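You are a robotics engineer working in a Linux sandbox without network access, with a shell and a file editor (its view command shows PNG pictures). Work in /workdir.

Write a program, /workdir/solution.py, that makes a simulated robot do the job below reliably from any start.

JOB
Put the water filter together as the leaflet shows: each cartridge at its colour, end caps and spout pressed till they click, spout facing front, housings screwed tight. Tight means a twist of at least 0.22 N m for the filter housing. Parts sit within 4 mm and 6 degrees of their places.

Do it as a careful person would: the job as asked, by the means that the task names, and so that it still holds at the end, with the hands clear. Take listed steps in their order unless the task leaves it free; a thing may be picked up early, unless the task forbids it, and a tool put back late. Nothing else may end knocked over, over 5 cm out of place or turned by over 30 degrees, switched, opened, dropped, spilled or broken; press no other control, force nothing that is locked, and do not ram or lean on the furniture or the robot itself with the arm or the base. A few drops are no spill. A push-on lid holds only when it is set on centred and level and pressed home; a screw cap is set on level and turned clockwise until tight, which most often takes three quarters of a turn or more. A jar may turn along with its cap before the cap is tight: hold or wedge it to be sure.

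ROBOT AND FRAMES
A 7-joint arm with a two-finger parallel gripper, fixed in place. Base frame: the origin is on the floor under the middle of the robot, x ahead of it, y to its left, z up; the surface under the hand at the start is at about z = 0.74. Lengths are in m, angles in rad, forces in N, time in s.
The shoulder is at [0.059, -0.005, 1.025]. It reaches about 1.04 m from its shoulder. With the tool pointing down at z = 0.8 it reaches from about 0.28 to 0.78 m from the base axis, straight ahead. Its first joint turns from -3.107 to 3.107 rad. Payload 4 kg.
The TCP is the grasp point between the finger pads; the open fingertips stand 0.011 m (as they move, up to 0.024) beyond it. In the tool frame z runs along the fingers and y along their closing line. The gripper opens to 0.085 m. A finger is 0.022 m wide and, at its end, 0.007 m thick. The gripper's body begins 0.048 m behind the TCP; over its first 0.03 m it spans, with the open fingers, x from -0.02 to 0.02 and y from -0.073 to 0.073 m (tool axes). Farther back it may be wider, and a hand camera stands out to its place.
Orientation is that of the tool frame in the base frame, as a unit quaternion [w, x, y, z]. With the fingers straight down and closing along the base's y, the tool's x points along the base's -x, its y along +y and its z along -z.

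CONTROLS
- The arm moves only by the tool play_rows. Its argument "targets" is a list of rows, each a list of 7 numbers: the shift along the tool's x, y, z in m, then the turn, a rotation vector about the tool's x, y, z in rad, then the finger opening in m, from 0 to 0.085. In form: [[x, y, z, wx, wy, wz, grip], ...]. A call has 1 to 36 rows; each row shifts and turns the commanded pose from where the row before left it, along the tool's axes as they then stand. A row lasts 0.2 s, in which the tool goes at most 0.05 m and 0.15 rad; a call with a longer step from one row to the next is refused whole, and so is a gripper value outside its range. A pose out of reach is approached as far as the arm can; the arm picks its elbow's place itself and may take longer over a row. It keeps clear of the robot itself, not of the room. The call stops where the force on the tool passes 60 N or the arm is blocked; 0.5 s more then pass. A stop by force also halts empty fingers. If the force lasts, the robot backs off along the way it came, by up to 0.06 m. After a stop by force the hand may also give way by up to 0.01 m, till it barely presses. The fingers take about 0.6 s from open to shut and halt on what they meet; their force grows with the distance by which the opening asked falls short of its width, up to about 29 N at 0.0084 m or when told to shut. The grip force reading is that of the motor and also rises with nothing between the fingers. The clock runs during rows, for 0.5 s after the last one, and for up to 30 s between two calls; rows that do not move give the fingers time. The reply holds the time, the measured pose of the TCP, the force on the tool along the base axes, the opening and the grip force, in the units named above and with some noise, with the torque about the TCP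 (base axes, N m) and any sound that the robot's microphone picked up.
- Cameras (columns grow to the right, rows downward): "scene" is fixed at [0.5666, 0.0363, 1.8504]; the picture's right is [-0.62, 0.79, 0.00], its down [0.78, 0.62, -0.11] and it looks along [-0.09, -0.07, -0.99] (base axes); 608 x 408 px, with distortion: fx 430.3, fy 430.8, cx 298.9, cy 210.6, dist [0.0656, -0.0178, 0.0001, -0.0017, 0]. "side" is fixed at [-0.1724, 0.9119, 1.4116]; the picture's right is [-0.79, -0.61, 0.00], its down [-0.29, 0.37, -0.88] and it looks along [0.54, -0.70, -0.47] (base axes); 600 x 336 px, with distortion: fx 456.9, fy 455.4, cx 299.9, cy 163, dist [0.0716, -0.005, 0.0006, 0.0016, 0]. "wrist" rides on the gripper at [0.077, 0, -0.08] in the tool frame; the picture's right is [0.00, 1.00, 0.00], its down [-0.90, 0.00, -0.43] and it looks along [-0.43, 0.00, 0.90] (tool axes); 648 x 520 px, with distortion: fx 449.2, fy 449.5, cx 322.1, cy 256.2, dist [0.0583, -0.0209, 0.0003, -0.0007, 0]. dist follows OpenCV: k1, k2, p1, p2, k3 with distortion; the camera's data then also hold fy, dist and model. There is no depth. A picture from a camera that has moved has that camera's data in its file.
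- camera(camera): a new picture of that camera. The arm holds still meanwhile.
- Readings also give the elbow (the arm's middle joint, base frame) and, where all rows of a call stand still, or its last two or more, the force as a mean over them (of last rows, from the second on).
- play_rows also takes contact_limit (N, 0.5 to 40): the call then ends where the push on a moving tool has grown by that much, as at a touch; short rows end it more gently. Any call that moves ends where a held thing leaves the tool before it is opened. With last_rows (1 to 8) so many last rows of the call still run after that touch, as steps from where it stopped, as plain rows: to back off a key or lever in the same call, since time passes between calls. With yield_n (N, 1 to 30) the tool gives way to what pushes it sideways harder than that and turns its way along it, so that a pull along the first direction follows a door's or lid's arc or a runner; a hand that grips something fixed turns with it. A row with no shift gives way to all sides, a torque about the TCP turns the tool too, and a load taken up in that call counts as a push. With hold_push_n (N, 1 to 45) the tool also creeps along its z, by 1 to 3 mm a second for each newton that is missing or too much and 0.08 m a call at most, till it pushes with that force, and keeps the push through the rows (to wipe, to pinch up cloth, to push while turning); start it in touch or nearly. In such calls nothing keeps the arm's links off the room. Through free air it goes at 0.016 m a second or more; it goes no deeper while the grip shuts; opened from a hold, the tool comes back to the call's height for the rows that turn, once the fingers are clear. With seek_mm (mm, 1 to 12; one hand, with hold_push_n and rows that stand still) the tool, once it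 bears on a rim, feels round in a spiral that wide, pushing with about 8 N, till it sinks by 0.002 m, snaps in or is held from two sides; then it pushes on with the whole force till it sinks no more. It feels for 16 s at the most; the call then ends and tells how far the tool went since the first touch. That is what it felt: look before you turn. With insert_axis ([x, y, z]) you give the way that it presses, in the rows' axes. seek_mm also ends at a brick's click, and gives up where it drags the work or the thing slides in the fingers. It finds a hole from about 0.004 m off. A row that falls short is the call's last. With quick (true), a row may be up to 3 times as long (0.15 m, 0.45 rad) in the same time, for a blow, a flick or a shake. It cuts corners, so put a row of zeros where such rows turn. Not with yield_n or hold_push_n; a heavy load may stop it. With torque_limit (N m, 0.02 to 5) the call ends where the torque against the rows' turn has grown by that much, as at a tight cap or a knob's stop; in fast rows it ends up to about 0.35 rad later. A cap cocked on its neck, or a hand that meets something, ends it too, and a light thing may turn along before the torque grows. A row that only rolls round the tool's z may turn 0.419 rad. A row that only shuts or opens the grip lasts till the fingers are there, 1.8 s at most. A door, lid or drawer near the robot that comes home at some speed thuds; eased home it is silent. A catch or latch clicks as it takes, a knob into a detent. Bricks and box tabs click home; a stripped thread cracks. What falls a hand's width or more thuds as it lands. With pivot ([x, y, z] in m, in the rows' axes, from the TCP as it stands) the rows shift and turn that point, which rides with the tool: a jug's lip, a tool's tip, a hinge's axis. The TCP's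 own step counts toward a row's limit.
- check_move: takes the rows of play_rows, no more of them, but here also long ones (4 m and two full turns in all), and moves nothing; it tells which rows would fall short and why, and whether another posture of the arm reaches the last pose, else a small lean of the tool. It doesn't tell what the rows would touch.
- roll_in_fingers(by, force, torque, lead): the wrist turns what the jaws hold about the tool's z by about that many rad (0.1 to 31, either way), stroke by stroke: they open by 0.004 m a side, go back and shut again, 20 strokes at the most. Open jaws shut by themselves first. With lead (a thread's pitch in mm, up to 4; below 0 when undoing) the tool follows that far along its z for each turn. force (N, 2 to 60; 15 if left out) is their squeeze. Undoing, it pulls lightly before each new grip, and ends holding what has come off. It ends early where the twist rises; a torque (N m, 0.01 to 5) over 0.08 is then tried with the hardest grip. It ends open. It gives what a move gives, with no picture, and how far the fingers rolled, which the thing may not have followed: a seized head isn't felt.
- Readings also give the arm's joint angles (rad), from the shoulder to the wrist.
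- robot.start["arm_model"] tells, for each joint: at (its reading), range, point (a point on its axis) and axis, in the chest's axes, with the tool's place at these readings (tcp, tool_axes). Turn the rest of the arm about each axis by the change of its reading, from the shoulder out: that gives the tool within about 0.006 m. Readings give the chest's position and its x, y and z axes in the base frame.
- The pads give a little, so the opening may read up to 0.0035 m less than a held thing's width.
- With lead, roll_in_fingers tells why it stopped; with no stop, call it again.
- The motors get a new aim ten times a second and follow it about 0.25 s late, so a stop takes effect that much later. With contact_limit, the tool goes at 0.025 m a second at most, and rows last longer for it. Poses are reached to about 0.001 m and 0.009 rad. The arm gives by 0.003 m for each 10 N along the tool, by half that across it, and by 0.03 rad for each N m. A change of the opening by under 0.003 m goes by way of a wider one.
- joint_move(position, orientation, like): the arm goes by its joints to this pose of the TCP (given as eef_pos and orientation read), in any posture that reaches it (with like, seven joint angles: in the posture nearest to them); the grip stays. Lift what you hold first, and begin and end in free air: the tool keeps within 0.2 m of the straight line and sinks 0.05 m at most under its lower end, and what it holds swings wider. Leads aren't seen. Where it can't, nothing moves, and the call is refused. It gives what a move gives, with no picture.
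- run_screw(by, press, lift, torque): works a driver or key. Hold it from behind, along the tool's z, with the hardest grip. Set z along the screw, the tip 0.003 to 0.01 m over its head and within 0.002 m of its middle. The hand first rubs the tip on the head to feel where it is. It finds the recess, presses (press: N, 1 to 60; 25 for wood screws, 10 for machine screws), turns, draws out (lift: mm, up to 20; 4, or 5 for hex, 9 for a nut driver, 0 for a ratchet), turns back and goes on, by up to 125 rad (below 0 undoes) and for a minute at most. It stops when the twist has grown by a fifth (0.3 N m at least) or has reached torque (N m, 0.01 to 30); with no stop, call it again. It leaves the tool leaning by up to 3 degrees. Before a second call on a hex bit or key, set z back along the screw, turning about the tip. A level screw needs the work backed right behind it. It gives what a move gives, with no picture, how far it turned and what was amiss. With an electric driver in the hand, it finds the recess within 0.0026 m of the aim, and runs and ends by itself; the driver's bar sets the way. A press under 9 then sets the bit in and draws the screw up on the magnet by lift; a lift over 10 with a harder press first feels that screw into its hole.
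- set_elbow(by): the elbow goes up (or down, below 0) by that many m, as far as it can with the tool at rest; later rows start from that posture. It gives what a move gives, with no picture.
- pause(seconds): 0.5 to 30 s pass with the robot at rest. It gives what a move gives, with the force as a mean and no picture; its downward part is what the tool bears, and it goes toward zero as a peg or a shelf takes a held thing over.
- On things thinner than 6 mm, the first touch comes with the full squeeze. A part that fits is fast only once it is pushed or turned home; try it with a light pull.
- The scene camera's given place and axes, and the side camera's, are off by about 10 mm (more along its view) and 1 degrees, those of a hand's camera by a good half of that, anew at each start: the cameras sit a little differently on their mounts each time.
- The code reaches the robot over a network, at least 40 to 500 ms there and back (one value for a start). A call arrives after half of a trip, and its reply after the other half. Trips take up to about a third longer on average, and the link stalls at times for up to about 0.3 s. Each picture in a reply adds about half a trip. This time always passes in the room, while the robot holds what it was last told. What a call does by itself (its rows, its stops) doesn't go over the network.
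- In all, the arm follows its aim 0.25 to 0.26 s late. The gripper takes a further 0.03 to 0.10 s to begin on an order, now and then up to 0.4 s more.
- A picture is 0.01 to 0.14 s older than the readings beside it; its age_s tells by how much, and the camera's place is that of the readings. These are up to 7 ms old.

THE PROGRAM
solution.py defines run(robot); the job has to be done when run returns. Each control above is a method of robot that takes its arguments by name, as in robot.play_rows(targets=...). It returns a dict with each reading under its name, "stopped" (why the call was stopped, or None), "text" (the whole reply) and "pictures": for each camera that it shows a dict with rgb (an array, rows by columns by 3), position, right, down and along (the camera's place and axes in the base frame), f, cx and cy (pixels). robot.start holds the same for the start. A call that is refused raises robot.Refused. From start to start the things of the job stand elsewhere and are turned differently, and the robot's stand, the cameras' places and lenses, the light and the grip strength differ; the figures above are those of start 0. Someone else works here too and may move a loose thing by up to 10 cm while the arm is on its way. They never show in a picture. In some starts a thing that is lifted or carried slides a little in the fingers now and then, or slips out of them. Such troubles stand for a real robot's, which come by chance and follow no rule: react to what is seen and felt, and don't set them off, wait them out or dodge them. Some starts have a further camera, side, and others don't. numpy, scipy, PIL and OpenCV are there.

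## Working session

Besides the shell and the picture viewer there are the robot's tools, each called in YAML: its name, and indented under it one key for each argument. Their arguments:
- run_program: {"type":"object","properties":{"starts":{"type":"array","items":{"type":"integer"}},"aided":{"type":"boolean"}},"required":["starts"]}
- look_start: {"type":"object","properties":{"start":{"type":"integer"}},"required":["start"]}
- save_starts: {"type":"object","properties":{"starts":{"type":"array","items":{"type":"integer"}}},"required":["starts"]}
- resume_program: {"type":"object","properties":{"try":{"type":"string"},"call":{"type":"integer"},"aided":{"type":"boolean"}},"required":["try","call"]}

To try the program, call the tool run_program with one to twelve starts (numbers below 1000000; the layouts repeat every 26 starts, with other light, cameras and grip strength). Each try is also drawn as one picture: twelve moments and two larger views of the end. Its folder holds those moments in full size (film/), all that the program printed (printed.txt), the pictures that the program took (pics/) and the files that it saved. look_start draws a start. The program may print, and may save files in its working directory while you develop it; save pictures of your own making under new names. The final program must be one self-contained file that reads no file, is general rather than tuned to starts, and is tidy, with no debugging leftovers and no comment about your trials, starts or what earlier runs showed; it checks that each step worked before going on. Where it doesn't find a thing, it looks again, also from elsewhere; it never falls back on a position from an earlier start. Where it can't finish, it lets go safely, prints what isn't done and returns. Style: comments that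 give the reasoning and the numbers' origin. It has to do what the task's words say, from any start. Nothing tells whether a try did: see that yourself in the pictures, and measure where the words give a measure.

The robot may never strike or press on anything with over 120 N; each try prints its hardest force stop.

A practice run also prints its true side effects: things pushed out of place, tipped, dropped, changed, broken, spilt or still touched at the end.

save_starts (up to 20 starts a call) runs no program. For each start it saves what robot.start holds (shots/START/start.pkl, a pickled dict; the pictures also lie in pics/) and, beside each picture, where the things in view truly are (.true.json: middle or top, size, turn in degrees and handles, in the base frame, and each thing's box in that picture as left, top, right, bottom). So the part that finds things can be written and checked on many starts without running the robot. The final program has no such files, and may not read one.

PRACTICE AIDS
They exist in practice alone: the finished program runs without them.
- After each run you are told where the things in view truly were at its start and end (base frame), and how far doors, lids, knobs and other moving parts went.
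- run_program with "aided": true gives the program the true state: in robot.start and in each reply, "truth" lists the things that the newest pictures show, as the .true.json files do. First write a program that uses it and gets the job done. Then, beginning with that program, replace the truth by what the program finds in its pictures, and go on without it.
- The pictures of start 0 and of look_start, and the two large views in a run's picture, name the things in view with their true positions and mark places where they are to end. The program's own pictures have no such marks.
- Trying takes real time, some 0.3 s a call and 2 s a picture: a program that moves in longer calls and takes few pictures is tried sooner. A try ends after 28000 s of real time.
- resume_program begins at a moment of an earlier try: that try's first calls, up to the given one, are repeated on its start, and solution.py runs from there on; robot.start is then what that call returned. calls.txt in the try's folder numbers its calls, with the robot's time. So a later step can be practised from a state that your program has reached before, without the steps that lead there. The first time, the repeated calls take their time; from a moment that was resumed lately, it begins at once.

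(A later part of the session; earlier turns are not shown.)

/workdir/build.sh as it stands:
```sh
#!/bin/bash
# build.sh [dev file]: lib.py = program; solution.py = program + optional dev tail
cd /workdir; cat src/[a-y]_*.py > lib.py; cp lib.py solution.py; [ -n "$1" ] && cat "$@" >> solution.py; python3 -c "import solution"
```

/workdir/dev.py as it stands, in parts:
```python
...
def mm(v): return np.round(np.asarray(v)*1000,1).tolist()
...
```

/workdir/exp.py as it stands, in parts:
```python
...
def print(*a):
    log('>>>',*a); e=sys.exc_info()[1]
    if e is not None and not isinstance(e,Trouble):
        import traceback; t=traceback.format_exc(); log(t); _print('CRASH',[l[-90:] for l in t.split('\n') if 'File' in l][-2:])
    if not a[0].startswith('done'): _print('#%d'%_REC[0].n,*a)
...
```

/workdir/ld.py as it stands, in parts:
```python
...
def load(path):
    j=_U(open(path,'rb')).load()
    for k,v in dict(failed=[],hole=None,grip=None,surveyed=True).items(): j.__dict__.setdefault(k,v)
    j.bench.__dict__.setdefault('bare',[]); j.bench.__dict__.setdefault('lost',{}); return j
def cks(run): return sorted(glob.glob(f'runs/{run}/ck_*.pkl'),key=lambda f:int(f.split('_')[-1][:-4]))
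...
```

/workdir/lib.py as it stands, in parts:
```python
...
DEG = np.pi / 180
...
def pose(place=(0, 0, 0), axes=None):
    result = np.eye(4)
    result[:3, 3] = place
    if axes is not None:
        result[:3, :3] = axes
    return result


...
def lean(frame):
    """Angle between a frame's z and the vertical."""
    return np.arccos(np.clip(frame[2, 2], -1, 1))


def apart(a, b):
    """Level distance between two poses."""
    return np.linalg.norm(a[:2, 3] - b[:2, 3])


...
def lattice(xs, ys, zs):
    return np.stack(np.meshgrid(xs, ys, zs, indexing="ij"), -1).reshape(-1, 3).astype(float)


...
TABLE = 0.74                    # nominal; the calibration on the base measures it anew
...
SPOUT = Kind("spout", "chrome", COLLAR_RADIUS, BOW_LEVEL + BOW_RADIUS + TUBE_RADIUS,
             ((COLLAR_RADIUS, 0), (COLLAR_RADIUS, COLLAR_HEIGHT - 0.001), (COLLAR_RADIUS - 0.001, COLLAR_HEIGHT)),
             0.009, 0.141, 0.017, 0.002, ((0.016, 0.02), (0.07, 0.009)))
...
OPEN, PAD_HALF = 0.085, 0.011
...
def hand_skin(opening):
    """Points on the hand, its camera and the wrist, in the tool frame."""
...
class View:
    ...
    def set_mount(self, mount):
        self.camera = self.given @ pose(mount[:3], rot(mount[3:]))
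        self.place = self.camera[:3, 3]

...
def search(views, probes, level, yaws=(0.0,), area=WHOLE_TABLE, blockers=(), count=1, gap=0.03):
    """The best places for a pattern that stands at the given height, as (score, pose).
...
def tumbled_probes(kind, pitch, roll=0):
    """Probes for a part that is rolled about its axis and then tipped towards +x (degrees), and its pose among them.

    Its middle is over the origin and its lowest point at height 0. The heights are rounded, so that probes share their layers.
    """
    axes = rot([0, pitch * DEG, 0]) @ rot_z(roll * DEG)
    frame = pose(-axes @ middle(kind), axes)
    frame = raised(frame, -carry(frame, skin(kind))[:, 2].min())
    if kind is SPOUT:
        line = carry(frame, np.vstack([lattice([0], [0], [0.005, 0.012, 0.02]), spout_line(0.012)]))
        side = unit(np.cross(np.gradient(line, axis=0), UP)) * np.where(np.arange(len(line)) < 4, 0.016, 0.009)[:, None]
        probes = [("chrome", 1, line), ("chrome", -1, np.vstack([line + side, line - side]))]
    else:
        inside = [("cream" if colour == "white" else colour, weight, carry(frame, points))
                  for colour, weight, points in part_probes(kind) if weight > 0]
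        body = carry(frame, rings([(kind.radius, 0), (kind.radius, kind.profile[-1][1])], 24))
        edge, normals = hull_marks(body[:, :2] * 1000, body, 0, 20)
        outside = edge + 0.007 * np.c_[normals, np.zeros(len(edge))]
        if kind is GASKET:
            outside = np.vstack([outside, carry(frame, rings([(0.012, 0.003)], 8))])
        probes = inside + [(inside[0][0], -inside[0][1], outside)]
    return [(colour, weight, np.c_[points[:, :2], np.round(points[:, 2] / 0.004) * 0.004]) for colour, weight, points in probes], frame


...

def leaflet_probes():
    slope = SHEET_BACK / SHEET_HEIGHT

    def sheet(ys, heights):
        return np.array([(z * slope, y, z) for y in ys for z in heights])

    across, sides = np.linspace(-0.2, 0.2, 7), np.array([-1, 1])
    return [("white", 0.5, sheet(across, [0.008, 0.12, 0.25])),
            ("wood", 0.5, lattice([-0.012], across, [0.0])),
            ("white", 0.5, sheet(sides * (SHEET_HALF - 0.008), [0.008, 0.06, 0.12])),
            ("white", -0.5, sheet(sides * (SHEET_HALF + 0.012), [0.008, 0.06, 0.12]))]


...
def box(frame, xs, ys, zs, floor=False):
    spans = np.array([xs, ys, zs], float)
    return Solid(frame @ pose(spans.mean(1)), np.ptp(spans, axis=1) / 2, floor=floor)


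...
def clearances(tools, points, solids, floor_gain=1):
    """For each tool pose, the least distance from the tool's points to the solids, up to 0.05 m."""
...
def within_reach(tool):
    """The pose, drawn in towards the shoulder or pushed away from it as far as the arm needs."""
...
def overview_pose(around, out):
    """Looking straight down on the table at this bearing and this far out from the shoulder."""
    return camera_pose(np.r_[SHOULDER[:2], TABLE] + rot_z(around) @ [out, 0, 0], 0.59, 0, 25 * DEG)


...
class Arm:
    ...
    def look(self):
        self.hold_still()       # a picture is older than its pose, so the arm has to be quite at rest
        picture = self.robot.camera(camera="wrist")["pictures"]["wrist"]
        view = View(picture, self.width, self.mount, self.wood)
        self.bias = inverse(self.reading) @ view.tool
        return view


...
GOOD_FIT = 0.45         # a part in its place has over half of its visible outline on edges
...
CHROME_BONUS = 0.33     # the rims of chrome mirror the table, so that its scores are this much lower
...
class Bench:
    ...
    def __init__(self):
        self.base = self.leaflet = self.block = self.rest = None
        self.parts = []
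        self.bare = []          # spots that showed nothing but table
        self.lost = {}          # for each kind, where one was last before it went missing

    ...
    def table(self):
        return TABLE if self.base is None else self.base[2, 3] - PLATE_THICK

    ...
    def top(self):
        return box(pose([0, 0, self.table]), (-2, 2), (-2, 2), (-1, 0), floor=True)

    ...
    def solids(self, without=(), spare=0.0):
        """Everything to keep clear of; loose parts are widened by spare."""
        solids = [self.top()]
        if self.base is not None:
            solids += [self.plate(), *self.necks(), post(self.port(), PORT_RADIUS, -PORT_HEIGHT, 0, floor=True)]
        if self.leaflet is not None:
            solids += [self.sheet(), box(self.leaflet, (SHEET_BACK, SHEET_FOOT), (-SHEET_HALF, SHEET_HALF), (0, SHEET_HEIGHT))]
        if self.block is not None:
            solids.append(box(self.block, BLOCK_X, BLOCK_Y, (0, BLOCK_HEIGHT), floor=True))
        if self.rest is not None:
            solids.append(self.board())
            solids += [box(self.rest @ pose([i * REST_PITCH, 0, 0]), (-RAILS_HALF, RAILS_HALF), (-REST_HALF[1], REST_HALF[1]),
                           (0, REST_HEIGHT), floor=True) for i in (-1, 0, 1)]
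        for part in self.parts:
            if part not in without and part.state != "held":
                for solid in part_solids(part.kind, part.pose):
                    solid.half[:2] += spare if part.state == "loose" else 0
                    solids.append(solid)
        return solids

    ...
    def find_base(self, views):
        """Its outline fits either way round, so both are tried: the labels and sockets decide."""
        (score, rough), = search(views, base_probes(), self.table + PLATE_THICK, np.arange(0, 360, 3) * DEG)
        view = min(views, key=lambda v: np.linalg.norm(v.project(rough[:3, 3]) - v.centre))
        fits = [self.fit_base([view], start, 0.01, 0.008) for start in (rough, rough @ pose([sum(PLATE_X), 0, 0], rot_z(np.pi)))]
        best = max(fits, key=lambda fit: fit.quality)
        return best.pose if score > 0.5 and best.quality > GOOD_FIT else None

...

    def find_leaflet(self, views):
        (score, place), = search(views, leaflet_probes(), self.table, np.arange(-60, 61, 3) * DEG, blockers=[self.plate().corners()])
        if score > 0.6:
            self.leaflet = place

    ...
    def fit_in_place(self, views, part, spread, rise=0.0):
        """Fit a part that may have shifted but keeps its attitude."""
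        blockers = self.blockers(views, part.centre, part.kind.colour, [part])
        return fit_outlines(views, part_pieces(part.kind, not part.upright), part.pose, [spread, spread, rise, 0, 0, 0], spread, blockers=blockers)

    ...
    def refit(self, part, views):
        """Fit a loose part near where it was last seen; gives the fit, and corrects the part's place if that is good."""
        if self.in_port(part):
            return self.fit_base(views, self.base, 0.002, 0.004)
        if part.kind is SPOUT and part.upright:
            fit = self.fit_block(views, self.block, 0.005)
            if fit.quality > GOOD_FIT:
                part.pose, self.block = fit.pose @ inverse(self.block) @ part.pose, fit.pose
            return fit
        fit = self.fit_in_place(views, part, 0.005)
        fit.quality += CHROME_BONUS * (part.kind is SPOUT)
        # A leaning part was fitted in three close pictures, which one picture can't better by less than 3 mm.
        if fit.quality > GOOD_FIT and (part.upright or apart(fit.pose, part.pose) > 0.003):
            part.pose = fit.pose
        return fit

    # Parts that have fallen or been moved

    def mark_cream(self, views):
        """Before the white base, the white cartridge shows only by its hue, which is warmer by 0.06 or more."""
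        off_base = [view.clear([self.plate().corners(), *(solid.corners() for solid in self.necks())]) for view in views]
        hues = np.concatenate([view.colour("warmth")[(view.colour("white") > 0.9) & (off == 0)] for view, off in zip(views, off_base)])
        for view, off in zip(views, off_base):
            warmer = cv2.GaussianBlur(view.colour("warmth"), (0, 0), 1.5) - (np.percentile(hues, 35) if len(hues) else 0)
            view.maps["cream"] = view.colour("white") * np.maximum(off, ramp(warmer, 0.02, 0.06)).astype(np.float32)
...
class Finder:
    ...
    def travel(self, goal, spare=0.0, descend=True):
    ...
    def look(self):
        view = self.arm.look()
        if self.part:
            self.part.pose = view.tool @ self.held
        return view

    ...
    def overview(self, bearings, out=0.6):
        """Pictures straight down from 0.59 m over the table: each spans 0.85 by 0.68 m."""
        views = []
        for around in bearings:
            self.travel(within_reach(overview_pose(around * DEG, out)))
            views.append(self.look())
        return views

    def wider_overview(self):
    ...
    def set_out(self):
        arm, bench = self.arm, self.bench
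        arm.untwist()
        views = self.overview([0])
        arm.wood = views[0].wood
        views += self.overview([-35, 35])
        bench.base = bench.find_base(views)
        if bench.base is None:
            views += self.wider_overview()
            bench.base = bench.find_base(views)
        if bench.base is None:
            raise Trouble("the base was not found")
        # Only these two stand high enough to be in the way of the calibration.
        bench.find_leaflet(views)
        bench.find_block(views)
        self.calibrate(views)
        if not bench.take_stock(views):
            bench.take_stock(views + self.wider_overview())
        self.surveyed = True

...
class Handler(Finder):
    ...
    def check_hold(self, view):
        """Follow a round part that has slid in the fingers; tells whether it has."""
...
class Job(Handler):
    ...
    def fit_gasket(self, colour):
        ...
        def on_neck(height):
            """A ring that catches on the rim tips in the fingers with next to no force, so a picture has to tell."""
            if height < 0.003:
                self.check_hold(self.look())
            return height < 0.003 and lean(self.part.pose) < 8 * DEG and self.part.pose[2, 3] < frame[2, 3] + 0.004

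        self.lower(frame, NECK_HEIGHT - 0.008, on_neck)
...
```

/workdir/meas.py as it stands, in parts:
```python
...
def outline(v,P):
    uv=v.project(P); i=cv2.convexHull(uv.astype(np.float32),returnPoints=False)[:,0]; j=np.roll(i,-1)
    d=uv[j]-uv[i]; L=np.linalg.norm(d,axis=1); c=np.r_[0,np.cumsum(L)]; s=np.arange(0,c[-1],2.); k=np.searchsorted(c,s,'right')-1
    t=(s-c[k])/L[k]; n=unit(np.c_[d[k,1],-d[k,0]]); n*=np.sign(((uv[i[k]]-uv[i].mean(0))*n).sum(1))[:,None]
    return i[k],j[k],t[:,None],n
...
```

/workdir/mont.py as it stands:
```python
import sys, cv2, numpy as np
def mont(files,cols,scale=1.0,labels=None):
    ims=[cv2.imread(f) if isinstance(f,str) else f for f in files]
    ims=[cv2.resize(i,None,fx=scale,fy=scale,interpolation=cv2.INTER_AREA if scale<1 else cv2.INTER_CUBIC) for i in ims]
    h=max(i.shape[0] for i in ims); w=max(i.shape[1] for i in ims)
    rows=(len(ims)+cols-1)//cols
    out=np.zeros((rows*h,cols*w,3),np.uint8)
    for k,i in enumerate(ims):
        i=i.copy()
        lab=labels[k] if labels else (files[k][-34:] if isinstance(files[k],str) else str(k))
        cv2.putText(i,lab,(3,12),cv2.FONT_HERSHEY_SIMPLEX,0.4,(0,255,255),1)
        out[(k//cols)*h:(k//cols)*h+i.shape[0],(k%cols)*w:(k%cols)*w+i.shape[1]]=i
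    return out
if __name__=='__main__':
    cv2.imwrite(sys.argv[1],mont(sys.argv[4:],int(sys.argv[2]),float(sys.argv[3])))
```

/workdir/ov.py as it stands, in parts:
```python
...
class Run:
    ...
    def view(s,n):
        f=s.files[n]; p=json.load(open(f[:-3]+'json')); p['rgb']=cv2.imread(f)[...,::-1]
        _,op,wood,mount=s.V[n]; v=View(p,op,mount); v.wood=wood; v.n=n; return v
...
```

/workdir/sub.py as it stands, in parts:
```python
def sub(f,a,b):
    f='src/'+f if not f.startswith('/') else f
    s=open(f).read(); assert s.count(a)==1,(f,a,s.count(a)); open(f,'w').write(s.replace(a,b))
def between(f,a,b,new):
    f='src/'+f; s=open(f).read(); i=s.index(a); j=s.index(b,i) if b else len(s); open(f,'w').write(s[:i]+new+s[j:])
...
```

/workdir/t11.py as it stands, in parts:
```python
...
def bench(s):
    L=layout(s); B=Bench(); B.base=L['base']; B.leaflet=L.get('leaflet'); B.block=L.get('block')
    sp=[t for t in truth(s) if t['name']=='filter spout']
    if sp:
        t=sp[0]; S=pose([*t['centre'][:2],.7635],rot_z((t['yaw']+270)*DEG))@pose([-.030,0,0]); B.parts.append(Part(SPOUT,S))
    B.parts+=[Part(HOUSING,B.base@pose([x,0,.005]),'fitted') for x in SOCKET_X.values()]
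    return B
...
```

```bash
cd /workdir; ls; cat dev.py exp.py exp_drop.py exp_gh.py exp_cc.py exp_sp.py; cat t24.py ld.py lg.sh st.py
```

```text
build.sh
cal1.py
cal_cam.pkl
cal_eef.pkl
col1.py
col2.py
cream.py
dev.py
e1.py
ex_lib.py
exp.py
exp_cc.py
exp_drop.py
exp_gh.py
exp_look.py
exp_look2.py
exp_sp.py
jj.py
lay.py
ld.py
lg.sh
lib.py
log.txt
meas.py
mont.py
ov.py
ov2.py
pics
prof.py
refine.py
rng.py
runs
s1.pkl
shots
slides.py
solution.py
sp1.py
sp2.py
sp3.py
sp4.py
src
src_018
src_019
st.py
start0
sub.py
sv.py
sv2.py
t1.py
t10.py
t11.py
t12.py
t13.py
t14.py
t15.py
t16.py
t17.py
t18.py
t19.py
t2.py
t20.py
t21.py
t22.py
t23.py
t24.py
t25.py
t3.py
t4.py
t5.py
t6.py
t7.py
t8.py
t9.py
tf.py
tf2.py
tf3.py
tf4.py
tf5.py
ti.py
tp.py
tp2.py
tr.py
tu.py
v
zoom.py


# ======== dev
import pickle, re, time, sys, os
_LOG=open('log.txt','w'); _FITS=[]; _VIEWS=[]
def log(*a): _LOG.write(' '.join(map(str,a))+'\n'); _LOG.flush()
def mm(v): return np.round(np.asarray(v)*1000,1).tolist()
class Rec:
    def __init__(s,r,n0=0): s.r=r; s.start=r.start; s.Refused=r.Refused; s.n=n0; s.t=r.start.get('time_s',0)
    def __getattr__(s,name):
        def f(**k):
            o=getattr(s.r,name)(**k); s.n+=1
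            fr=sys._getframe(1); ch=[]
            while fr and len(ch)<7:
                if fr.f_code.co_name not in('call','follow','_f','_l','run','f','<module>','<listcomp>'): ch.append(fr.f_code.co_name)
                if fr.f_code.co_name=='run': break
                fr=fr.f_back
            ch='<'.join(ch[:3])
            if name=='camera': log('#%d camera %s'%(s.n,ch)); return o
            s.t=o['time_s']
            ex=[l for l in o['text'].split('\n') if not l.startswith(('chest','elbow','joints allow','time_s','eef_pos','orientation','force:','moment:','width','gripper_force','joint angles'))]
            kk={a:(len(b) if a=='targets' else b) for a,b in k.items() if a not in('like','orientation','position')}
            log('#%d %.1f %s %s %s p=%s F=%s M=%s w=%.1f/%.0f j=%s %s'%(s.n,s.t,name if name!='play_rows' else '',ch,list(kk.items()) if len(kk)>1 or name!='play_rows' else kk['targets'],mm(o['eef_pos']),o['force'],o['moment'],o['width']*1000,o['gripper_force'],np.round(o['joint angles'],1).tolist(),' | '.join(ex)))
            return o
        return f
_REC=[None]; _QUIET=[0]
_follow=Arm.follow
def _f(self,poses,**o):
    r=_follow(self,poses,**o); d=inverse(self.aim)@self.reading
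    log('   off',mm((self.reading-self.aim)[:3,3]),mm(rotvec(d[:3,:3]))); return r
Arm.follow=_f
_look=Arm.look
def _l(self):
    v=_look(self); v.n=_REC[0].n; _VIEWS.append((v.n,v.opening,v.wood,self.mount)); log('   bias',mm(self.bias[:3,3]),mm(rotvec(self.bias[:3,:3]))); return v
Arm.look=_l
_fit=fit_outlines
def fit_outlines(views,pieces,start,spread,reach=0.005,axes=np.eye(3),blockers=(),mount=None,pivot=(0,0,0)):
    f=_fit(views,pieces,start,spread,reach,axes,blockers,mount,pivot)
    fr=sys._getframe(1); who=[]
    while fr and len(who)<2:
        if not fr.f_code.co_name.startswith('<'): who.append(fr.f_code.co_name)
        fr=fr.f_back
    if 'find_standing' not in who and not (_QUIET[0]):
        log('   fit %d %s %s q=%.2f seen=%.2f at=%s d=%s r=%s'%(len(_FITS),'<'.join(who),pieces[0][0],f.quality,f.seen,mm(f.pose[:3,3]),mm(axes.T@(f.pose-start)[:3,3]),np.round(axes.T@rotvec(f.pose[:3,:3]@start[:3,:3].T)/DEG,2).tolist()), mm(f.mount) if mount is not None else '')
        _FITS.append(dict(views=[v.n for v in views],pieces=[tuple(p) for p in pieces],start=start,spread=spread,reach=reach,axes=axes,blockers=blockers,pivot=pivot,fit=f.pose))
    return f
def _quiet(cls,name,show):
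    f=getattr(cls,name)
    def _q(s,*a):
        _QUIET[0]+=1; t0=time.process_time()
        try: r=f(s,*a)
        finally: _QUIET[0]-=1
        log('   %s'%name,show(s,a,r),'(%.1fs)'%(time.process_time()-t0)); return r
    setattr(cls,name,_q)
def _pp(p): return '%s %s %s L%.0f'%(p.kind.name,p.state,mm(p.centre),lean(p.pose)/DEG)
_quiet(Handler,'check_hold',lambda s,a,r:'%s %s held=%s L%.1f'%(s.part.kind.name,r,mm(s.held[:3,3]),lean(s.part.pose)/DEG))
_quiet(Handler,'swung_spout',lambda s,a,r:np.round(rotvec((inverse(s.part.pose)@r)[:3,:3])/DEG,1))
_quiet(Bench,'identify',lambda s,a,r:'%s near %s: %s'%(a[1].name,mm(a[2]),r and _pp(s.parts[-1])))
_quiet(Bench,'sightings',lambda s,a,r:'%s %s'%(a[1].name,[mm(p) for p in r]))
_quiet(Handler,'choose_grip',lambda s,a,r:'%s grip=%s tilt=%.0f w=%.0f'%(_pp(a[0]),mm(r[0].tool[:3,3]),np.arccos(-r[0].tool[2,2])/DEG,r[0].width*1000))
_KINDS={k.name:k for k in (GASKET,CAP,HOUSING,SPOUT,*CARTRIDGES.values())}
class _P(pickle.Pickler):
    def persistent_id(s,o):
        if isinstance(o,Kind): return o.name
        if isinstance(o,Rec): return 'robot'
        if isinstance(o,type) and o.__name__ in('Job','Handler','Finder','Arm','Bench','Part','Solid','View','Fit','Grip','Piece'): return 'cls:'+o.__name__
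class _U(pickle.Unpickler):
    def persistent_load(s,i): return _REC[0] if i=='robot' else globals()[i[4:]] if i.startswith('cls:') else _KINDS[i]
def save(job,tag):
    r=job.arm.reply; job.arm.reply=None
    with open('ck_%d.pkl'%_REC[0].n,'wb') as f: _P(f).dump(job)
    job.arm.reply=r; log('=== checkpoint',tag,'call',_REC[0].n); dump()
def dump(): pickle.dump((_VIEWS,_FITS),open('fits.pkl','wb'))
def restore(robot,path):
    rec=_REC[0]=Rec(robot,int(re.search(r'ck_(\d+)',path).group(1)))
    job=_U(open(path,'rb')).load(); job.arm.reply=robot.start
    for k,v in dict(failed=[],grip=None,surveyed=True).items(): job.__dict__.setdefault(k,v)
    job.bench.__dict__.setdefault('bare',[]); job.bench.__dict__.setdefault('lost',{})
    if 'eef_pos' not in robot.start: job.arm.reply=rec.play_rows(targets=[[0,0,0,0,0,0,float(job.arm.opening)]])
    return job
_run=run; _attempt=Job.attempt; _print=print
def print(*a):
    log('>>>',*a); e=sys.exc_info()[1]
    if e is not None and not isinstance(e,Trouble):
        import traceback; t=traceback.format_exc(); log(t); _print('CRASH',[l[-90:] for l in t.split('\n') if 'File' in l][-2:])
    if not a[0].startswith('done'): _print('#%d'%_REC[0].n,*a)
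def _att(self,name,step,*a):
    r=_attempt(self,name,step,*a); save(self,name); return r
Job.attempt=_att
_lr=Finder.look_round
def _look_round(self):
    if 'truth' in self.arm.reply:
        o=_REC[0].camera(camera='scene'); log('TRUTH',[(t['name'],t['centre'],t['tilt'],t['yaw']) for t in o['truth']])
    save(self,'look round'); _lr(self); log('STOCK',[_pp(p) for p in self.bench.parts]); save(self,'looked round')
Finder.look_round=_look_round
TRIES=3
def run(robot):
    _REC[0]=Rec(robot)
    try: _run(_REC[0])
    except Exception:
        import traceback; t=traceback.format_exc(); log(t); _print('CRASH',[l[:110] for l in t.split('\n') if 'File' in l or 'Error' in l][-4:])
    finally: dump()
# drop injection: the fingers open for a moment at a random row early in the carry, once a step
import random
_INJ=dict(rows=None,done=set(),step=None,rng=None); DROP_P=dict(gasket=.5,cartridge=.6,cap=.6,housing=.5,spout=1)
_get=Rec.__getattr__
def _inj(s,name):
    f=_get(s,name)
    if name!='play_rows': return f
    def _f(**k):
        rows=k['targets']
        if _INJ['rows'] is None or len(k)>1 or rows[0][6]!=0: return f(**k)
        if _INJ['rows']>=len(rows): _INJ['rows']-=len(rows); return f(**k)
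        n=_INJ['rows']; _INJ['rows']=None; rows=[list(r) for r in rows[:n+2]]
        for r in rows[n:]: r[6]=min(.085,_INJ['w']+.008)
        f(targets=rows); o=f(targets=[[0]*7]); o['stopped']='INJECTED drop'; return o
    return _f
Rec.__getattr__=_inj
_pick=Handler.pick
def _pk(self,kind,seats,lift):
    _pick(self,kind,seats,lift)
    if _INJ['rng'] is None: _INJ['rng']=random.Random(int(self.bench.base[0,3]*1000)//10+SEED)
    if _INJ['step'] not in _INJ['done'] and self.part:
        _INJ['done'].add(_INJ['step'])
        if _INJ['rng'].random()<DROP_P[kind.name.split()[-1]]: _INJ['rows']=_INJ['rng'].randint(1,20); _INJ['w']=self.arm.width
Handler.pick=_pk
_att0=Job.attempt
def _att1(self,name,step,*a):
    _INJ['step']=name; _INJ['rows']=None; return _att0(self,name,step,*a)
Job.attempt=_att1
_pr0=print
def print(*a):
    if 'INJECTED' in a[0]: log('>>>',*a)
    else: _pr0(*a)
SEED=0
DROP_P=dict(gasket=1,cartridge=1,cap=1,housing=1,spout=1)
def _run(robot):
    job=Job(robot)
    if job.attempt('set out',job.set_out):
        def go(name,step,*a):
            if not job.attempt(name,step,*a):
                _print('GAVE UP',name)
                with suppress(Exception): job.recover()
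        for c in SOCKET_X: go('gasket '+c,job.fit_gasket,c)
        for c in SOCKET_X: go('housing '+c,job.fit_housing,c)
        go('spout',job.fit_spout)
    job.finish()
DROP_P=dict(gasket=1,cartridge=1,cap=1,housing=1,spout=1)
def _run(robot):
    job=Job(robot)
    if job.attempt('set out',job.set_out):
        def go(name,step,*a):
            if not job.attempt(name,step,*a):
                _print('GAVE UP',name)
                with suppress(Exception): job.recover()
        for c in SOCKET_X: go('cartridge '+c,job.fit_cartridge,c)
        for c in SOCKET_X:
            if job.bench.fitted(CARTRIDGES[c],c): go('cap '+c,job.fit_cap,c)
    job.finish()
def _run(robot):
    job=Job(robot)
    if job.attempt('set out',job.set_out): job.attempt('spout',job.fit_spout)
    job.finish()
from ld import *
ims=[];lab=[]
for d in ['026_start10','026_start15','026_start9','026_start5','025_start0','025_start7','024_start12','022_start1']:
    j=load(cks(d)[0]); R=Run(d+'/'); V=[R.view(n) for n in sorted(R.V)[:3]]
    for v in V: v.set_mount(j.arm.mount)
    xs=np.arange(1.3,0,-.005); ys=np.arange(1,-1,-.005); g=lattice(xs,ys,[j.bench.table]).reshape(len(xs),len(ys),3)
    S=[sample(v.clear(),v.project(g)) for v in V]; N=np.maximum(sum(S),1e-6)
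    rgb=sum(s[...,None]*sample(v.rgb,v.project(g)) for s,v in zip(S,V))/N[...,None]; w=sum(s*sample(v.colour('wood'),v.project(g)) for s,v in zip(S,V))/N
    im=rgb[...,::-1].astype(np.uint8).copy(); wm=cv2.cvtColor((np.where(N>.5,w,.5)*255).astype(np.uint8),8)
    for k in (im,wm):
        for x in (.2,1.0): cv2.line(k,(0,int((1.3-x)/.005)),(400,int((1.3-x)/.005)),(0,255,0),1)
        for y in (-.7,.7): cv2.line(k,(int((1-y)/.005),0),(int((1-y)/.005),300),(0,255,0),1)
    ims+=[im,wm]; lab+=[d,'']
cv2.imwrite('v/a.png',mont(ims,4,1,lab))
"""load a checkpoint's bench offline"""
from tu import *
import lib
_K={k.name:k for k in (GASKET,CAP,HOUSING,SPOUT,*CARTRIDGES.values())}
class _U(pickle.Unpickler):
    def persistent_load(s,i): return None if i=='robot' else getattr(lib,i[4:]) if i.startswith('cls:') else _K[i]
def load(path):
    j=_U(open(path,'rb')).load()
    for k,v in dict(failed=[],hole=None,grip=None,surveyed=True).items(): j.__dict__.setdefault(k,v)
    j.bench.__dict__.setdefault('bare',[]); j.bench.__dict__.setdefault('lost',{}); return j
def cks(run): return sorted(glob.glob(f'runs/{run}/ck_*.pkl'),key=lambda f:int(f.split('_')[-1][:-4]))
KN={'sediment':CARTRIDGES['white'],'carbon':CARTRIDGES['black'],'mineral':CARTRIDGES['green'],'gasket':GASKET,'cap':CAP,'filter housing':HOUSING,'spout':SPOUT}
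def kind_of(n): return next(k for w,k in KN.items() if w in n)
#!/bin/bash
# lg.sh run from to [width]
awk -v a=$2 -v b=$3 '/^#/{n=substr($1,2)+0} n>=a&&n<=b' runs/$1*/log.txt | grep -v "^   bias\| camera " | sed "s/ j=\[[^]]*\]//; s/ mean force:/ mF/; s/('targets', //; s/, /,/g; s/the force on the tool changed by.*as the tool got/TOUCH/" | cut -c1-${4:-700} | awk '/^   off/{printf " OFF %s",$2;next}{printf "\n%s",$0}'; echo
"""st.py run: one-line summaries per start"""
import sys,glob,re
for d in sorted(glob.glob('runs/%s_*'%sys.argv[1]),key=lambda d:int(d.split('start')[1])):
    L=open(d+'/log.txt').read().split('\n'); n=0; out=[]
    for l in L:
        if l.startswith('#'): n=int(l.split()[0][1:])
        if re.search(sys.argv[2],l): out.append('%d:%s'%(n,re.sub(r' at=\[[^]]*\]|fit_|seen=|, ',lambda m:',' if m.group(0)==', ' else '',l.strip())[:int(sys.argv[3]) if len(sys.argv)>3 else 200]))
    print(d[5:],*out,sep='\n  ')
```

```bash
cd /workdir; cat tu.py; python3 t24.py; ls shots/ | head -40; cat shots/10/pics/*scene.true.json | head -c 1500
```

```text
from ov import *
def cases(pattern='02[01]'):
    for d in sorted(glob.glob(f'runs/{pattern}_start*')):
        T=pickle.load(open(d+'/tumbled.pkl','rb')); R=Run(d[5:]+'/')
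        for t,ns in T['things']: yield d[5:],R,t,ns,T
if __name__=='__main__':
    ims=[];lab=[]
    for d,R,t,ns,T in cases():
        c=np.array(t['centre']); moved=t['tilt']>5 or (('cap' in t['name'] and abs(c[2]-.747)>.002))
        if not moved: continue
        v=R.view(ns[0]); p=v.project(c).astype(int); h=int(v.pixels_per_metre(c)*(max(t['size'])*.62+.012))
        im=cv2.copyMakeBorder(v.rgb[...,::-1].astype(np.uint8),h,h,h,h,0)[p[1]:p[1]+2*h,p[0]:p[0]+2*h]
        ims.append(cv2.resize(im,(200,200))); lab.append('%d %s t%d'%(len(ims)-1,d[2]+d[9:],t['tilt']))
    cv2.imwrite('v/a.png',mont(ims,8,1,lab)); print(len(ims))
0
1
10
11
12
13
14
15
16
17
18
19
2
20
21
22
23
24
25
3
4
5
6
7
8
9
{"time_s": 0.0, "things": [{"name": "water filter base", "centre": [0.448, 0.158, 0.763], "size": [0.34, 0.12, 0.046], "yaw": -143.0, "tilt": 0, "foot_top_z": [0.74, 0.786], "box": [291, 129, 362, 256]}, {"name": "housing gasket", "centre": [0.497, 0.556, 0.758], "size": [0.058, 0.058, 0.005], "yaw": -96.0, "tilt": 0, "foot_top_z": [0.756, 0.761], "box": [397, 313, 420, 337]}, {"name": "sediment cartridge", "centre": [0.698, 0.315, 0.786], "size": [0.036, 0.036, 0.093], "yaw": -34.0, "tilt": 0, "foot_top_z": [0.74, 0.833], "box": [283, 293, 297, 311]}, {"name": "housing gasket", "centre": [0.488, 0.472, 0.758], "size": [0.058, 0.058, 0.005], "yaw": -96.0, "tilt": 0, "foot_top_z": [0.756, 0.761], "box": [378, 285, 401, 308]}, {"name": "carbon cartridge", "centre": [0.722, 0.485, 0.786], "size": [0.036, 0.036, 0.093], "yaw": -78.0, "tilt": 0, "foot_top_z": [0.74, 0.833], "box": [317, 350, 333, 374]}, {"name": "housing gasket", "centre": [0.478, 0.387, 0.758], "size": [0.058, 0.058, 0.005], "yaw": -96.0, "tilt": 0, "foot_top_z": [0.756, 0.761], "box": [361, 258, 383, 280]}, {"name":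 "mineral cartridge", "centre": [0.77, 0.315, 0.786], "size": [0.036, 0.036, 0.093], "yaw": -71.0, "tilt": 0, "foot_top_z": [0.74, 0.833], "box": [259, 310, 275, 331]}, {"name": "cartridge end cap", "centre": [0.655, 0.459, 0.747], "size": [0.028, 0.028, 0.014], "yaw": -105.0, "tilt": 0, "foot_top_z": [0.74, 0.754], "box": [331, 327, 343, 339]}, {"name": "filter housing", "centre": [0.403, -0.09, 0.79
```

View /workdir/v/a.png

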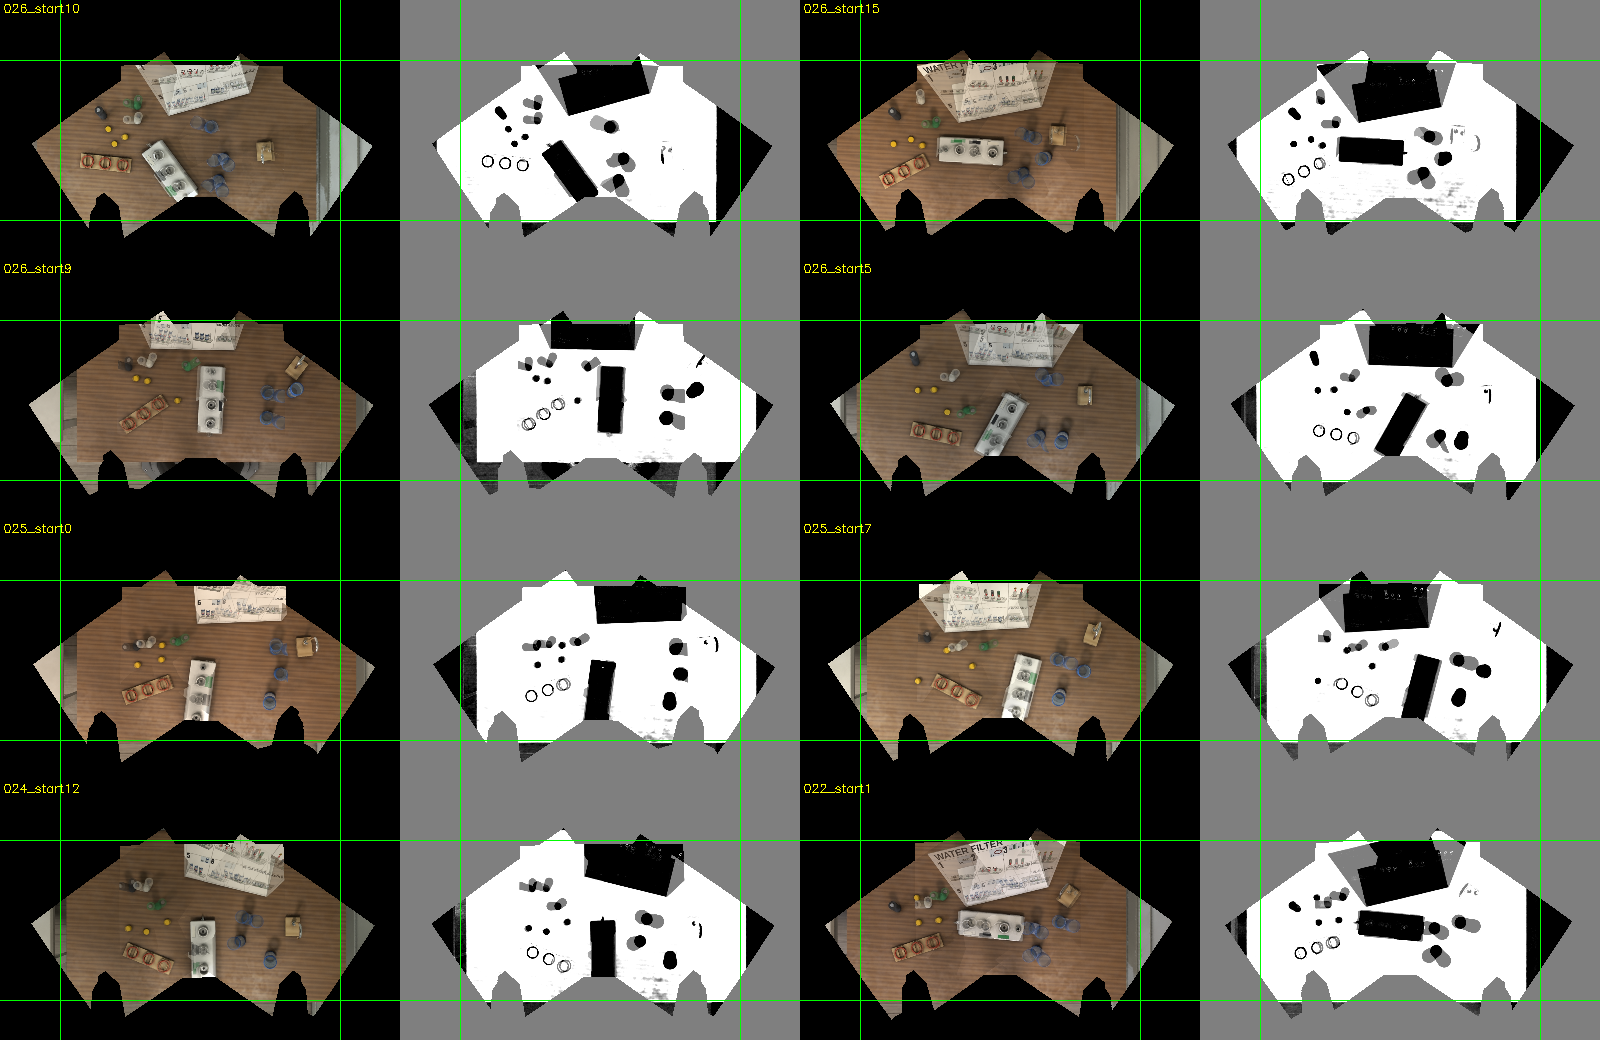

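```bash
cd /workdir; cat > e2.py <<'EOF'
from sub import *
sub(C,'''def leaflet_probes():''','''def table_end_probes():
    """The table lies towards -y."""
    along = np.linspace(-0.06, 0.06, 7)
    return [("wood", 1, lattice(along, [-0.008, -0.03], [0])), ("wood", -1, lattice(along, [0.008, 0.03, 0.06], [0]))]


def leaflet_probes():''')
sub(C,'''        probes = inside + [(inside[0][0], -inside[0][1], outside)]
''','''        # Clear plastic looks like the white base, where only the blue of its bands sets a housing apart.
        probes = inside + [(colour, -inside[0][1] / len(inside), outside) for colour, _, _ in inside]
''')
sub(F,'''        self.parts = []
        self.bare = []  ''','''        self.parts = []
        self.walls = []
        self.bare = []  ''')
sub(F,'''        solids = [self.top()]
''','''        solids = [self.top(), *self.walls]
''')
sub(F,'''    def find_leaflet(self, views):''','''    def find_walls(self, views):
        """A wall may stand as near as 0.08 m beyond an end of the table. The one behind it is out of reach."""
        ends = [search(views, table_end_probes(), self.table, (yaw,), ((0.4, 0.7), ys))[0] for yaw, ys in ((0, (0.45, 0.9)), (np.pi, (-0.9, -0.45)))]
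        self.walls = [box(end, (-1, 1), (0.06, 0.5), (-1, 1)) for score, end in ends if score > 0.75]

    def find_leaflet(self, views):''')
between(F,'''        fit = self.fit_in_place(views, part, 0.005)
        fit.quality +=''','''    # Parts that have fallen''','''        fit = self.fit_in_place(views, part, 0.005)
        # A leaning part was fitted in three close pictures, which one picture can't better by less than 3 mm.
        if fit.quality > GOOD_FIT and (part.upright or apart(fit.pose, part.pose) > 0.003):
            part.pose = fit.pose
        # Seen end on, it also shows less of its outline.
        fit.quality += CHROME_BONUS if part.kind is SPOUT else 0.15 * (not part.upright)
        return fit

''')
sub(G,'''            self.travel(within_reach(overview_pose(around * DEG, out)))
            views.append(self.look())
        return views
''','''            tool = within_reach(overview_pose(around * DEG, out))
            if clearances([tool], hand_skin(OPEN), self.bench.walls)[0] > 0.03:
                self.travel(tool)
                views.append(self.look())
        return views
''')
sub(G,'''        bench.base = bench.find_base(views)
        if bench.base is None:
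            views +=''','''        bench.find_walls(views)
        bench.base = bench.find_base(views)
        if bench.base is None:
            views +=''')
sub(I,'''            if height < 0.003:
                self.check_hold(self.look())
            return height < 0.003 and lean(self.part.pose) < 8 * DEG and self.part.pose[2, 3] < frame[2, 3] + 0.004
''','''            if height < 0.005:
                self.check_hold(self.look())
            return height < 0.005 and lean(self.part.pose) < 8 * DEG and self.part.pose[2, 3] < frame[2, 3] + 0.0055
''')
EOF
cat sub.py; python3 e2.py; ./build.sh; grep -n "walls" dev.py ld.py
sed -i "s/j.bench.__dict__.setdefault('bare',\[\])/j.bench.__dict__.setdefault('walls',[]); j.bench.__dict__.setdefault('bare',[])/" ld.py
sed -i "s/job.bench.__dict__.setdefault('bare',\[\])/job.bench.__dict__.setdefault('walls',[]); job.bench.__dict__.setdefault('bare',[])/" dev.py
cat > t26.py <<'EOF'
from ld import *
import time
for d in sorted(glob.glob('runs/02[2-6]_start*')):
    d=d[5:]
    try: j=load(cks(d)[0])
    except Exception as e: continue
    R=Run(d+'/'); V=[R.view(n) for n in sorted(R.V)[:3]]
    for v in V: v.set_mount(np.zeros(6))
    t=time.time()
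    e=[search(V, table_end_probes(), TABLE, (yaw,), ((0.4, 0.7), ys))[0] for yaw, ys in ((0, (0.45, 0.9)), (np.pi, (-0.9, -0.45)))]
    print(d,[(round(s,2),round(p[1,3],3)) for s,p in e],'%.1f'%(time.time()-t))
EOF
python3 t26.py
```

```text
def sub(f,a,b):
    f='src/'+f if not f.startswith('/') else f
    s=open(f).read(); assert s.count(a)==1,(f,a,s.count(a)); open(f,'w').write(s.replace(a,b))
def between(f,a,b,new):
    f='src/'+f; s=open(f).read(); i=s.index(a); j=s.index(b,i) if b else len(s); open(f,'w').write(s[:i]+new+s[j:])
A,B,C,D,E,F,G,H,I='a_geo.py b_parts.py c_see.py d_room.py e_arm.py f_bench.py g_find.py h_handle.py i_steps.py'.split()
022_start1 [(0.89, np.float64(0.747)), (1.0, np.float64(-0.639))] 0.1
022_start11 [(0.82, np.float64(0.714)), (1.0, np.float64(-0.675))] 0.1
022_start15 [(0.68, np.float64(0.804)), (1.0, np.float64(-0.582))] 0.1
022_start19 [(0.91, np.float64(0.672)), (1.0, np.float64(-0.723))] 0.1
022_start5 [(0.88, np.float64(0.735)), (1.0, np.float64(-0.675))] 0.1
023_start15 [(0.64, np.float64(0.807)), (1.0, np.float64(-0.582))] 0.1
023_start18 [(0.85, np.float64(0.642)), (0.93, np.float64(-0.771))] 0.1
023_start3 [(0.91, np.float64(0.675)), (1.0, np.float64(-0.717))] 0.1
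023_start5 [(0.88, np.float64(0.735)), (1.0, np.float64(-0.678))] 0.1
023_start9 [(0.81, np.float64(0.624)), (0.93, np.float64(-0.771))] 0.1
024_start12 [(0.95, np.float64(0.687)), (1.0, np.float64(-0.714))] 0.1
024_start15 [(0.67, np.float64(0.804)), (1.0, np.float64(-0.582))] 0.1
024_start3 [(0.91, np.float64(0.675)), (1.0, np.float64(-0.72))] 0.1
024_start5 [(0.88, np.float64(0.735)), (1.0, np.float64(-0.678))] 0.1
024_start9 [(0.82, np.float64(0.615)), (0.93, np.float64(-0.771))] 0.1
025_start0 [(0.92, np.float64(0.636)), (0.95, np.float64(-0.765))] 0.1
025_start2 [(1.0, np.float64(0.72)), (1.0, np.float64(-0.678))] 0.1
025_start4 [(0.85, np.float64(0.726)), (1.0, np.float64(-0.681))] 0.1
025_start6 [(0.9, np.float64(0.675)), (1.0, np.float64(-0.732))] 0.1
025_start7 [(0.79, np.float64(0.663)), (1.0, np.float64(-0.726))] 0.1
026_start10 [(0.46, np.float64(0.804)), (1.0, np.float64(-0.585))] 0.1
026_start15 [(0.68, np.float64(0.804)), (1.0, np.float64(-0.582))] 0.1
026_start20 [(0.83, np.float64(0.666)), (1.0, np.float64(-0.735))] 0.1
026_start5 [(0.88, np.float64(0.735)), (1.0, np.float64(-0.678))] 0.1
026_start9 [(0.82, np.float64(0.615)), (0.93, np.float64(-0.771))] 0.1
```

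```bash
cd /workdir; cat ti.py; python3 st.py 026 '>>>|choose_grip spout|identify spout|swung' 150 | grep -i "start\|spout\|swung"
```

```text
"""ti.py run [kindword]: redo the identify calls offline, compare with the truth"""
import os; os.environ['OMP_NUM_THREADS']='1'
from ld import *
from ov import Run,draw
from mont import mont
import sys,re,ast
from multiprocessing import Pool
def cases(run,word=''):
    out=[]
    for d in sorted(glob.glob(f'runs/{run}*')):
        n=0; truth=None; cams=[]
        for l in open(d+'/log.txt'):
            if l.startswith('#'):
                n=int(l.split()[0][1:])
                if ' camera look' in l: cams.append(n)
            if l.startswith('TRUTH '): truth=ast.literal_eval(l[6:])
            m=re.match(r'   identify (.*) near (\[.*?\]): (.*)',l)
            if m and word in m.group(1): out.append((d[5:],n,m.group(1),np.array(eval(m.group(2)))/1000,cams[-3:],truth,m.group(3)))
    return out
def one(c):
    run,n,name,place,cams,truth,old=c
    ck=[f for f in cks(run) if int(f.split('_')[-1][:-4])<n][-1]; j=load(ck); b=j.bench; kind=_K[name]
    for p in b.loose(kind):
        if np.linalg.norm(p.centre-place)<.05: b.parts.remove(p)
    R=Run(run+'/'); views=[R.view(k) for k in cams]
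    ok=b.identify(views,kind,place); T=[t for t in truth or [] if any(w in t[0] and k is kind for w,k in KN.items()) and 'rest' not in t[0] and 'block' not in t[0]]
    T=min(T,key=lambda t:np.linalg.norm(t[1]-place)) if T else None
    s='%s #%d %s'%(run,n,name)
    if ok:
        p=b.parts[-1]; c=carry(p.pose,[.028,0,.0675] if kind is SPOUT else [0,0,kind.height/2])
        s+=' c=%s L%.0f roll%.0f'%(np.round(c*1000).tolist(),lean(p.pose)/DEG,np.arcsin(p.pose[2,0])/DEG)
        if T: s+=' err=%s trueL=%s'%(np.round((c-T[1])*1000).tolist(),T[2])
        im=[draw(v,part_pieces(kind,True),p.pose) for v in views]
    else:
        s+=' NOT FOUND; true %s'%(T,); im=[draw(v,[],np.eye(4)) for v in views]
    cv2.imwrite('v/id_%s_%d.png'%(run,n),mont(im,3,.4,['%s %d'%(run,n),'','']))
    return s
if __name__=='__main__':
    from ld import _K
    with Pool(2) as p:
        for s in p.imap(one,cases(*sys.argv[1:])): print(s,flush=True)
026_start5
  734:choose_grip spout loose [618.9,-420.0,832.7] L2 grip=[18.2,-0.0,147.7] tilt=10 w=9 (0.2s)
  751:>>> spout: a move was stopped: INJECTED drop
  795:identify spout near [509.8,-115.8,777.7]: spout loose [504.7,-118.3,756.7] L78 (12.2s)
  795:choose_grip spout loose [504.7,-118.3,756.7] L78 grip=[-4.7,20.1,14.2] tilt=95 w=20 (0.6s)
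  828:identify spout near [397.1,-282.8,749.7]: spout loose [395.0,-284.6,748.2] L92 (11.2s)
  828:choose_grip spout loose [395.0,-284.6,748.2] L92 grip=[-0.0,17.8,22.1] tilt=65 w=20 (0.1s)
  852:swung_spout [0. 0. 0.] (0.4s)
  982:>>> spout: the spout did not go in
  990:swung_spout [-0.  0.  0.] (0.6s)
  1135:>>> spout: the hand can't set the spout down as it holds it
  1144:swung_spout [-0.  0.  0.] (0.4s)
026_start9
  556:choose_grip spout loose [753.9,-474.7,832.6] L2 grip=[19.9,-0.0,147.2] tilt=25 w=9 (0.1s)
  572:>>> spout: a move was stopped: INJECTED drop
  613:identify spout near [633.2,-302.4,749.6]: spout loose [630.0,-300.6,748.1] L92 (11.6s)
  613:choose_grip spout loose [630.0,-300.6,748.1] L92 grip=[0.0,16.6,17.5] tilt=85 w=20 (0.6s)
  647:identify spout near [567.5,-236.7,749.6]: spout loose [568.1,-238.8,748.1] L92 (10.1s)
  647:choose_grip spout loose [568.1,-238.8,748.1] L92 grip=[0.0,18.1,26.2] tilt=55 w=20 (0.3s)
  676:choose_grip spout loose [753.2,-43.9,853.3] L5 grip=[14.7,0.0,147.4] tilt=20 w=9 (1.3s)
  693:>>> done: spout
026_start10
  557:choose_grip spout loose [542.1,-319.0,832.5] L1 grip=[17.0,0.0,147.8] tilt=0 w=9 (0.2s)
  573:>>> spout: a move was stopped: INJECTED drop
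  614:identify spout near [491.1,-270.9,763.5]: spout loose [484.0,-267.4,748.0] L92 (13.0s)
  614:choose_grip spout loose [484.0,-267.4,748.0] L92 grip=[-0.0,18.8,75.9] tilt=55 w=9 (0.0s)
  640:swung_spout [ 0. -0. -0.] (0.3s)
  653:>>> spout: the spout did not go in
  661:swung_spout [-0.  0. -0.] (0.2s)
  683:>>> spout: the hand can't set the spout down as it holds it
  692:swung_spout [ 0.  0. -0.] (0.3s)
  723:swung_spout [ 0.  0. -0.] (0.2s)
  733:>>> on leaving: the spout did not go in
026_start15
  968:choose_grip spout loose [619.5,-281.5,832.8] L2 grip=[16.4,0.0,147.8] tilt=5 w=9 (0.3s)
  982:>>> spout: a move was stopped: INJECTED drop
  1025:identify spout near [552.9,-302.5,763.8]: spout loose [550.6,-300.3,759.2] L105 (10.6s)
  1025:choose_grip spout loose [550.6,-300.3,759.2] L105 grip=[-3.4,-12.8,76.9] tilt=55 w=9 (0.2s)
  1046:swung_spout [0. 0. 0.] (0.5s)
  1126:>>> spout: the spout did not go in
  1134:swung_spout [-0.  0.  0.] (0.5s)
  1233:swung_spout [-0.  0.  0.] (0.5s)
  1313:>>> spout: the spout did not go in
  1321:swung_spout [-0.  0.  0.] (0.7s)
  1409:swung_spout [-0. -0.  0.] (0.3s)
  1488:>>> on leaving: the spout did not go in
026_start20
  408:choose_grip spout loose [550.0,-503.8,832.6] L1 grip=[18.2,-0.0,147.7] tilt=10 w=9 (0.2s)
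  425:>>> spout: a move was stopped: INJECTED drop
  464:identify spout near [496.5,-535.5,749.6]: False (9.4s)
  473:identify spout near [564.5,-763.5,777.6]: False (12.6s)
  482:identify spout near [560.5,-491.5,759.6]: spout loose [510.8,-537.6,759.7] L94 (11.5s)
  482:choose_grip spout loose [510.8,-537.6,759.7] L94 grip=[6.6,-20.6,69.6] tilt=75 w=9 (0.2s)
  515:identify spout near [458.3,-334.2,749.6]: spout loose [463.8,-319.5,748.1] L92 (11.2s)
  515:choose_grip spout loose [463.8,-319.5,748.1] L92 grip=[0.0,-18.1,26.2] tilt=55 w=20 (0.0s)
  538:swung_spout [-0. -0. -0.] (0.6s)
  538:>>> spout: the hand can't set the spout down as it holds it
  552:>>> spout: the hand can't set the spout down as it holds it
  568:>>> on leaving: the hand can't set the spout down as it holds it
```

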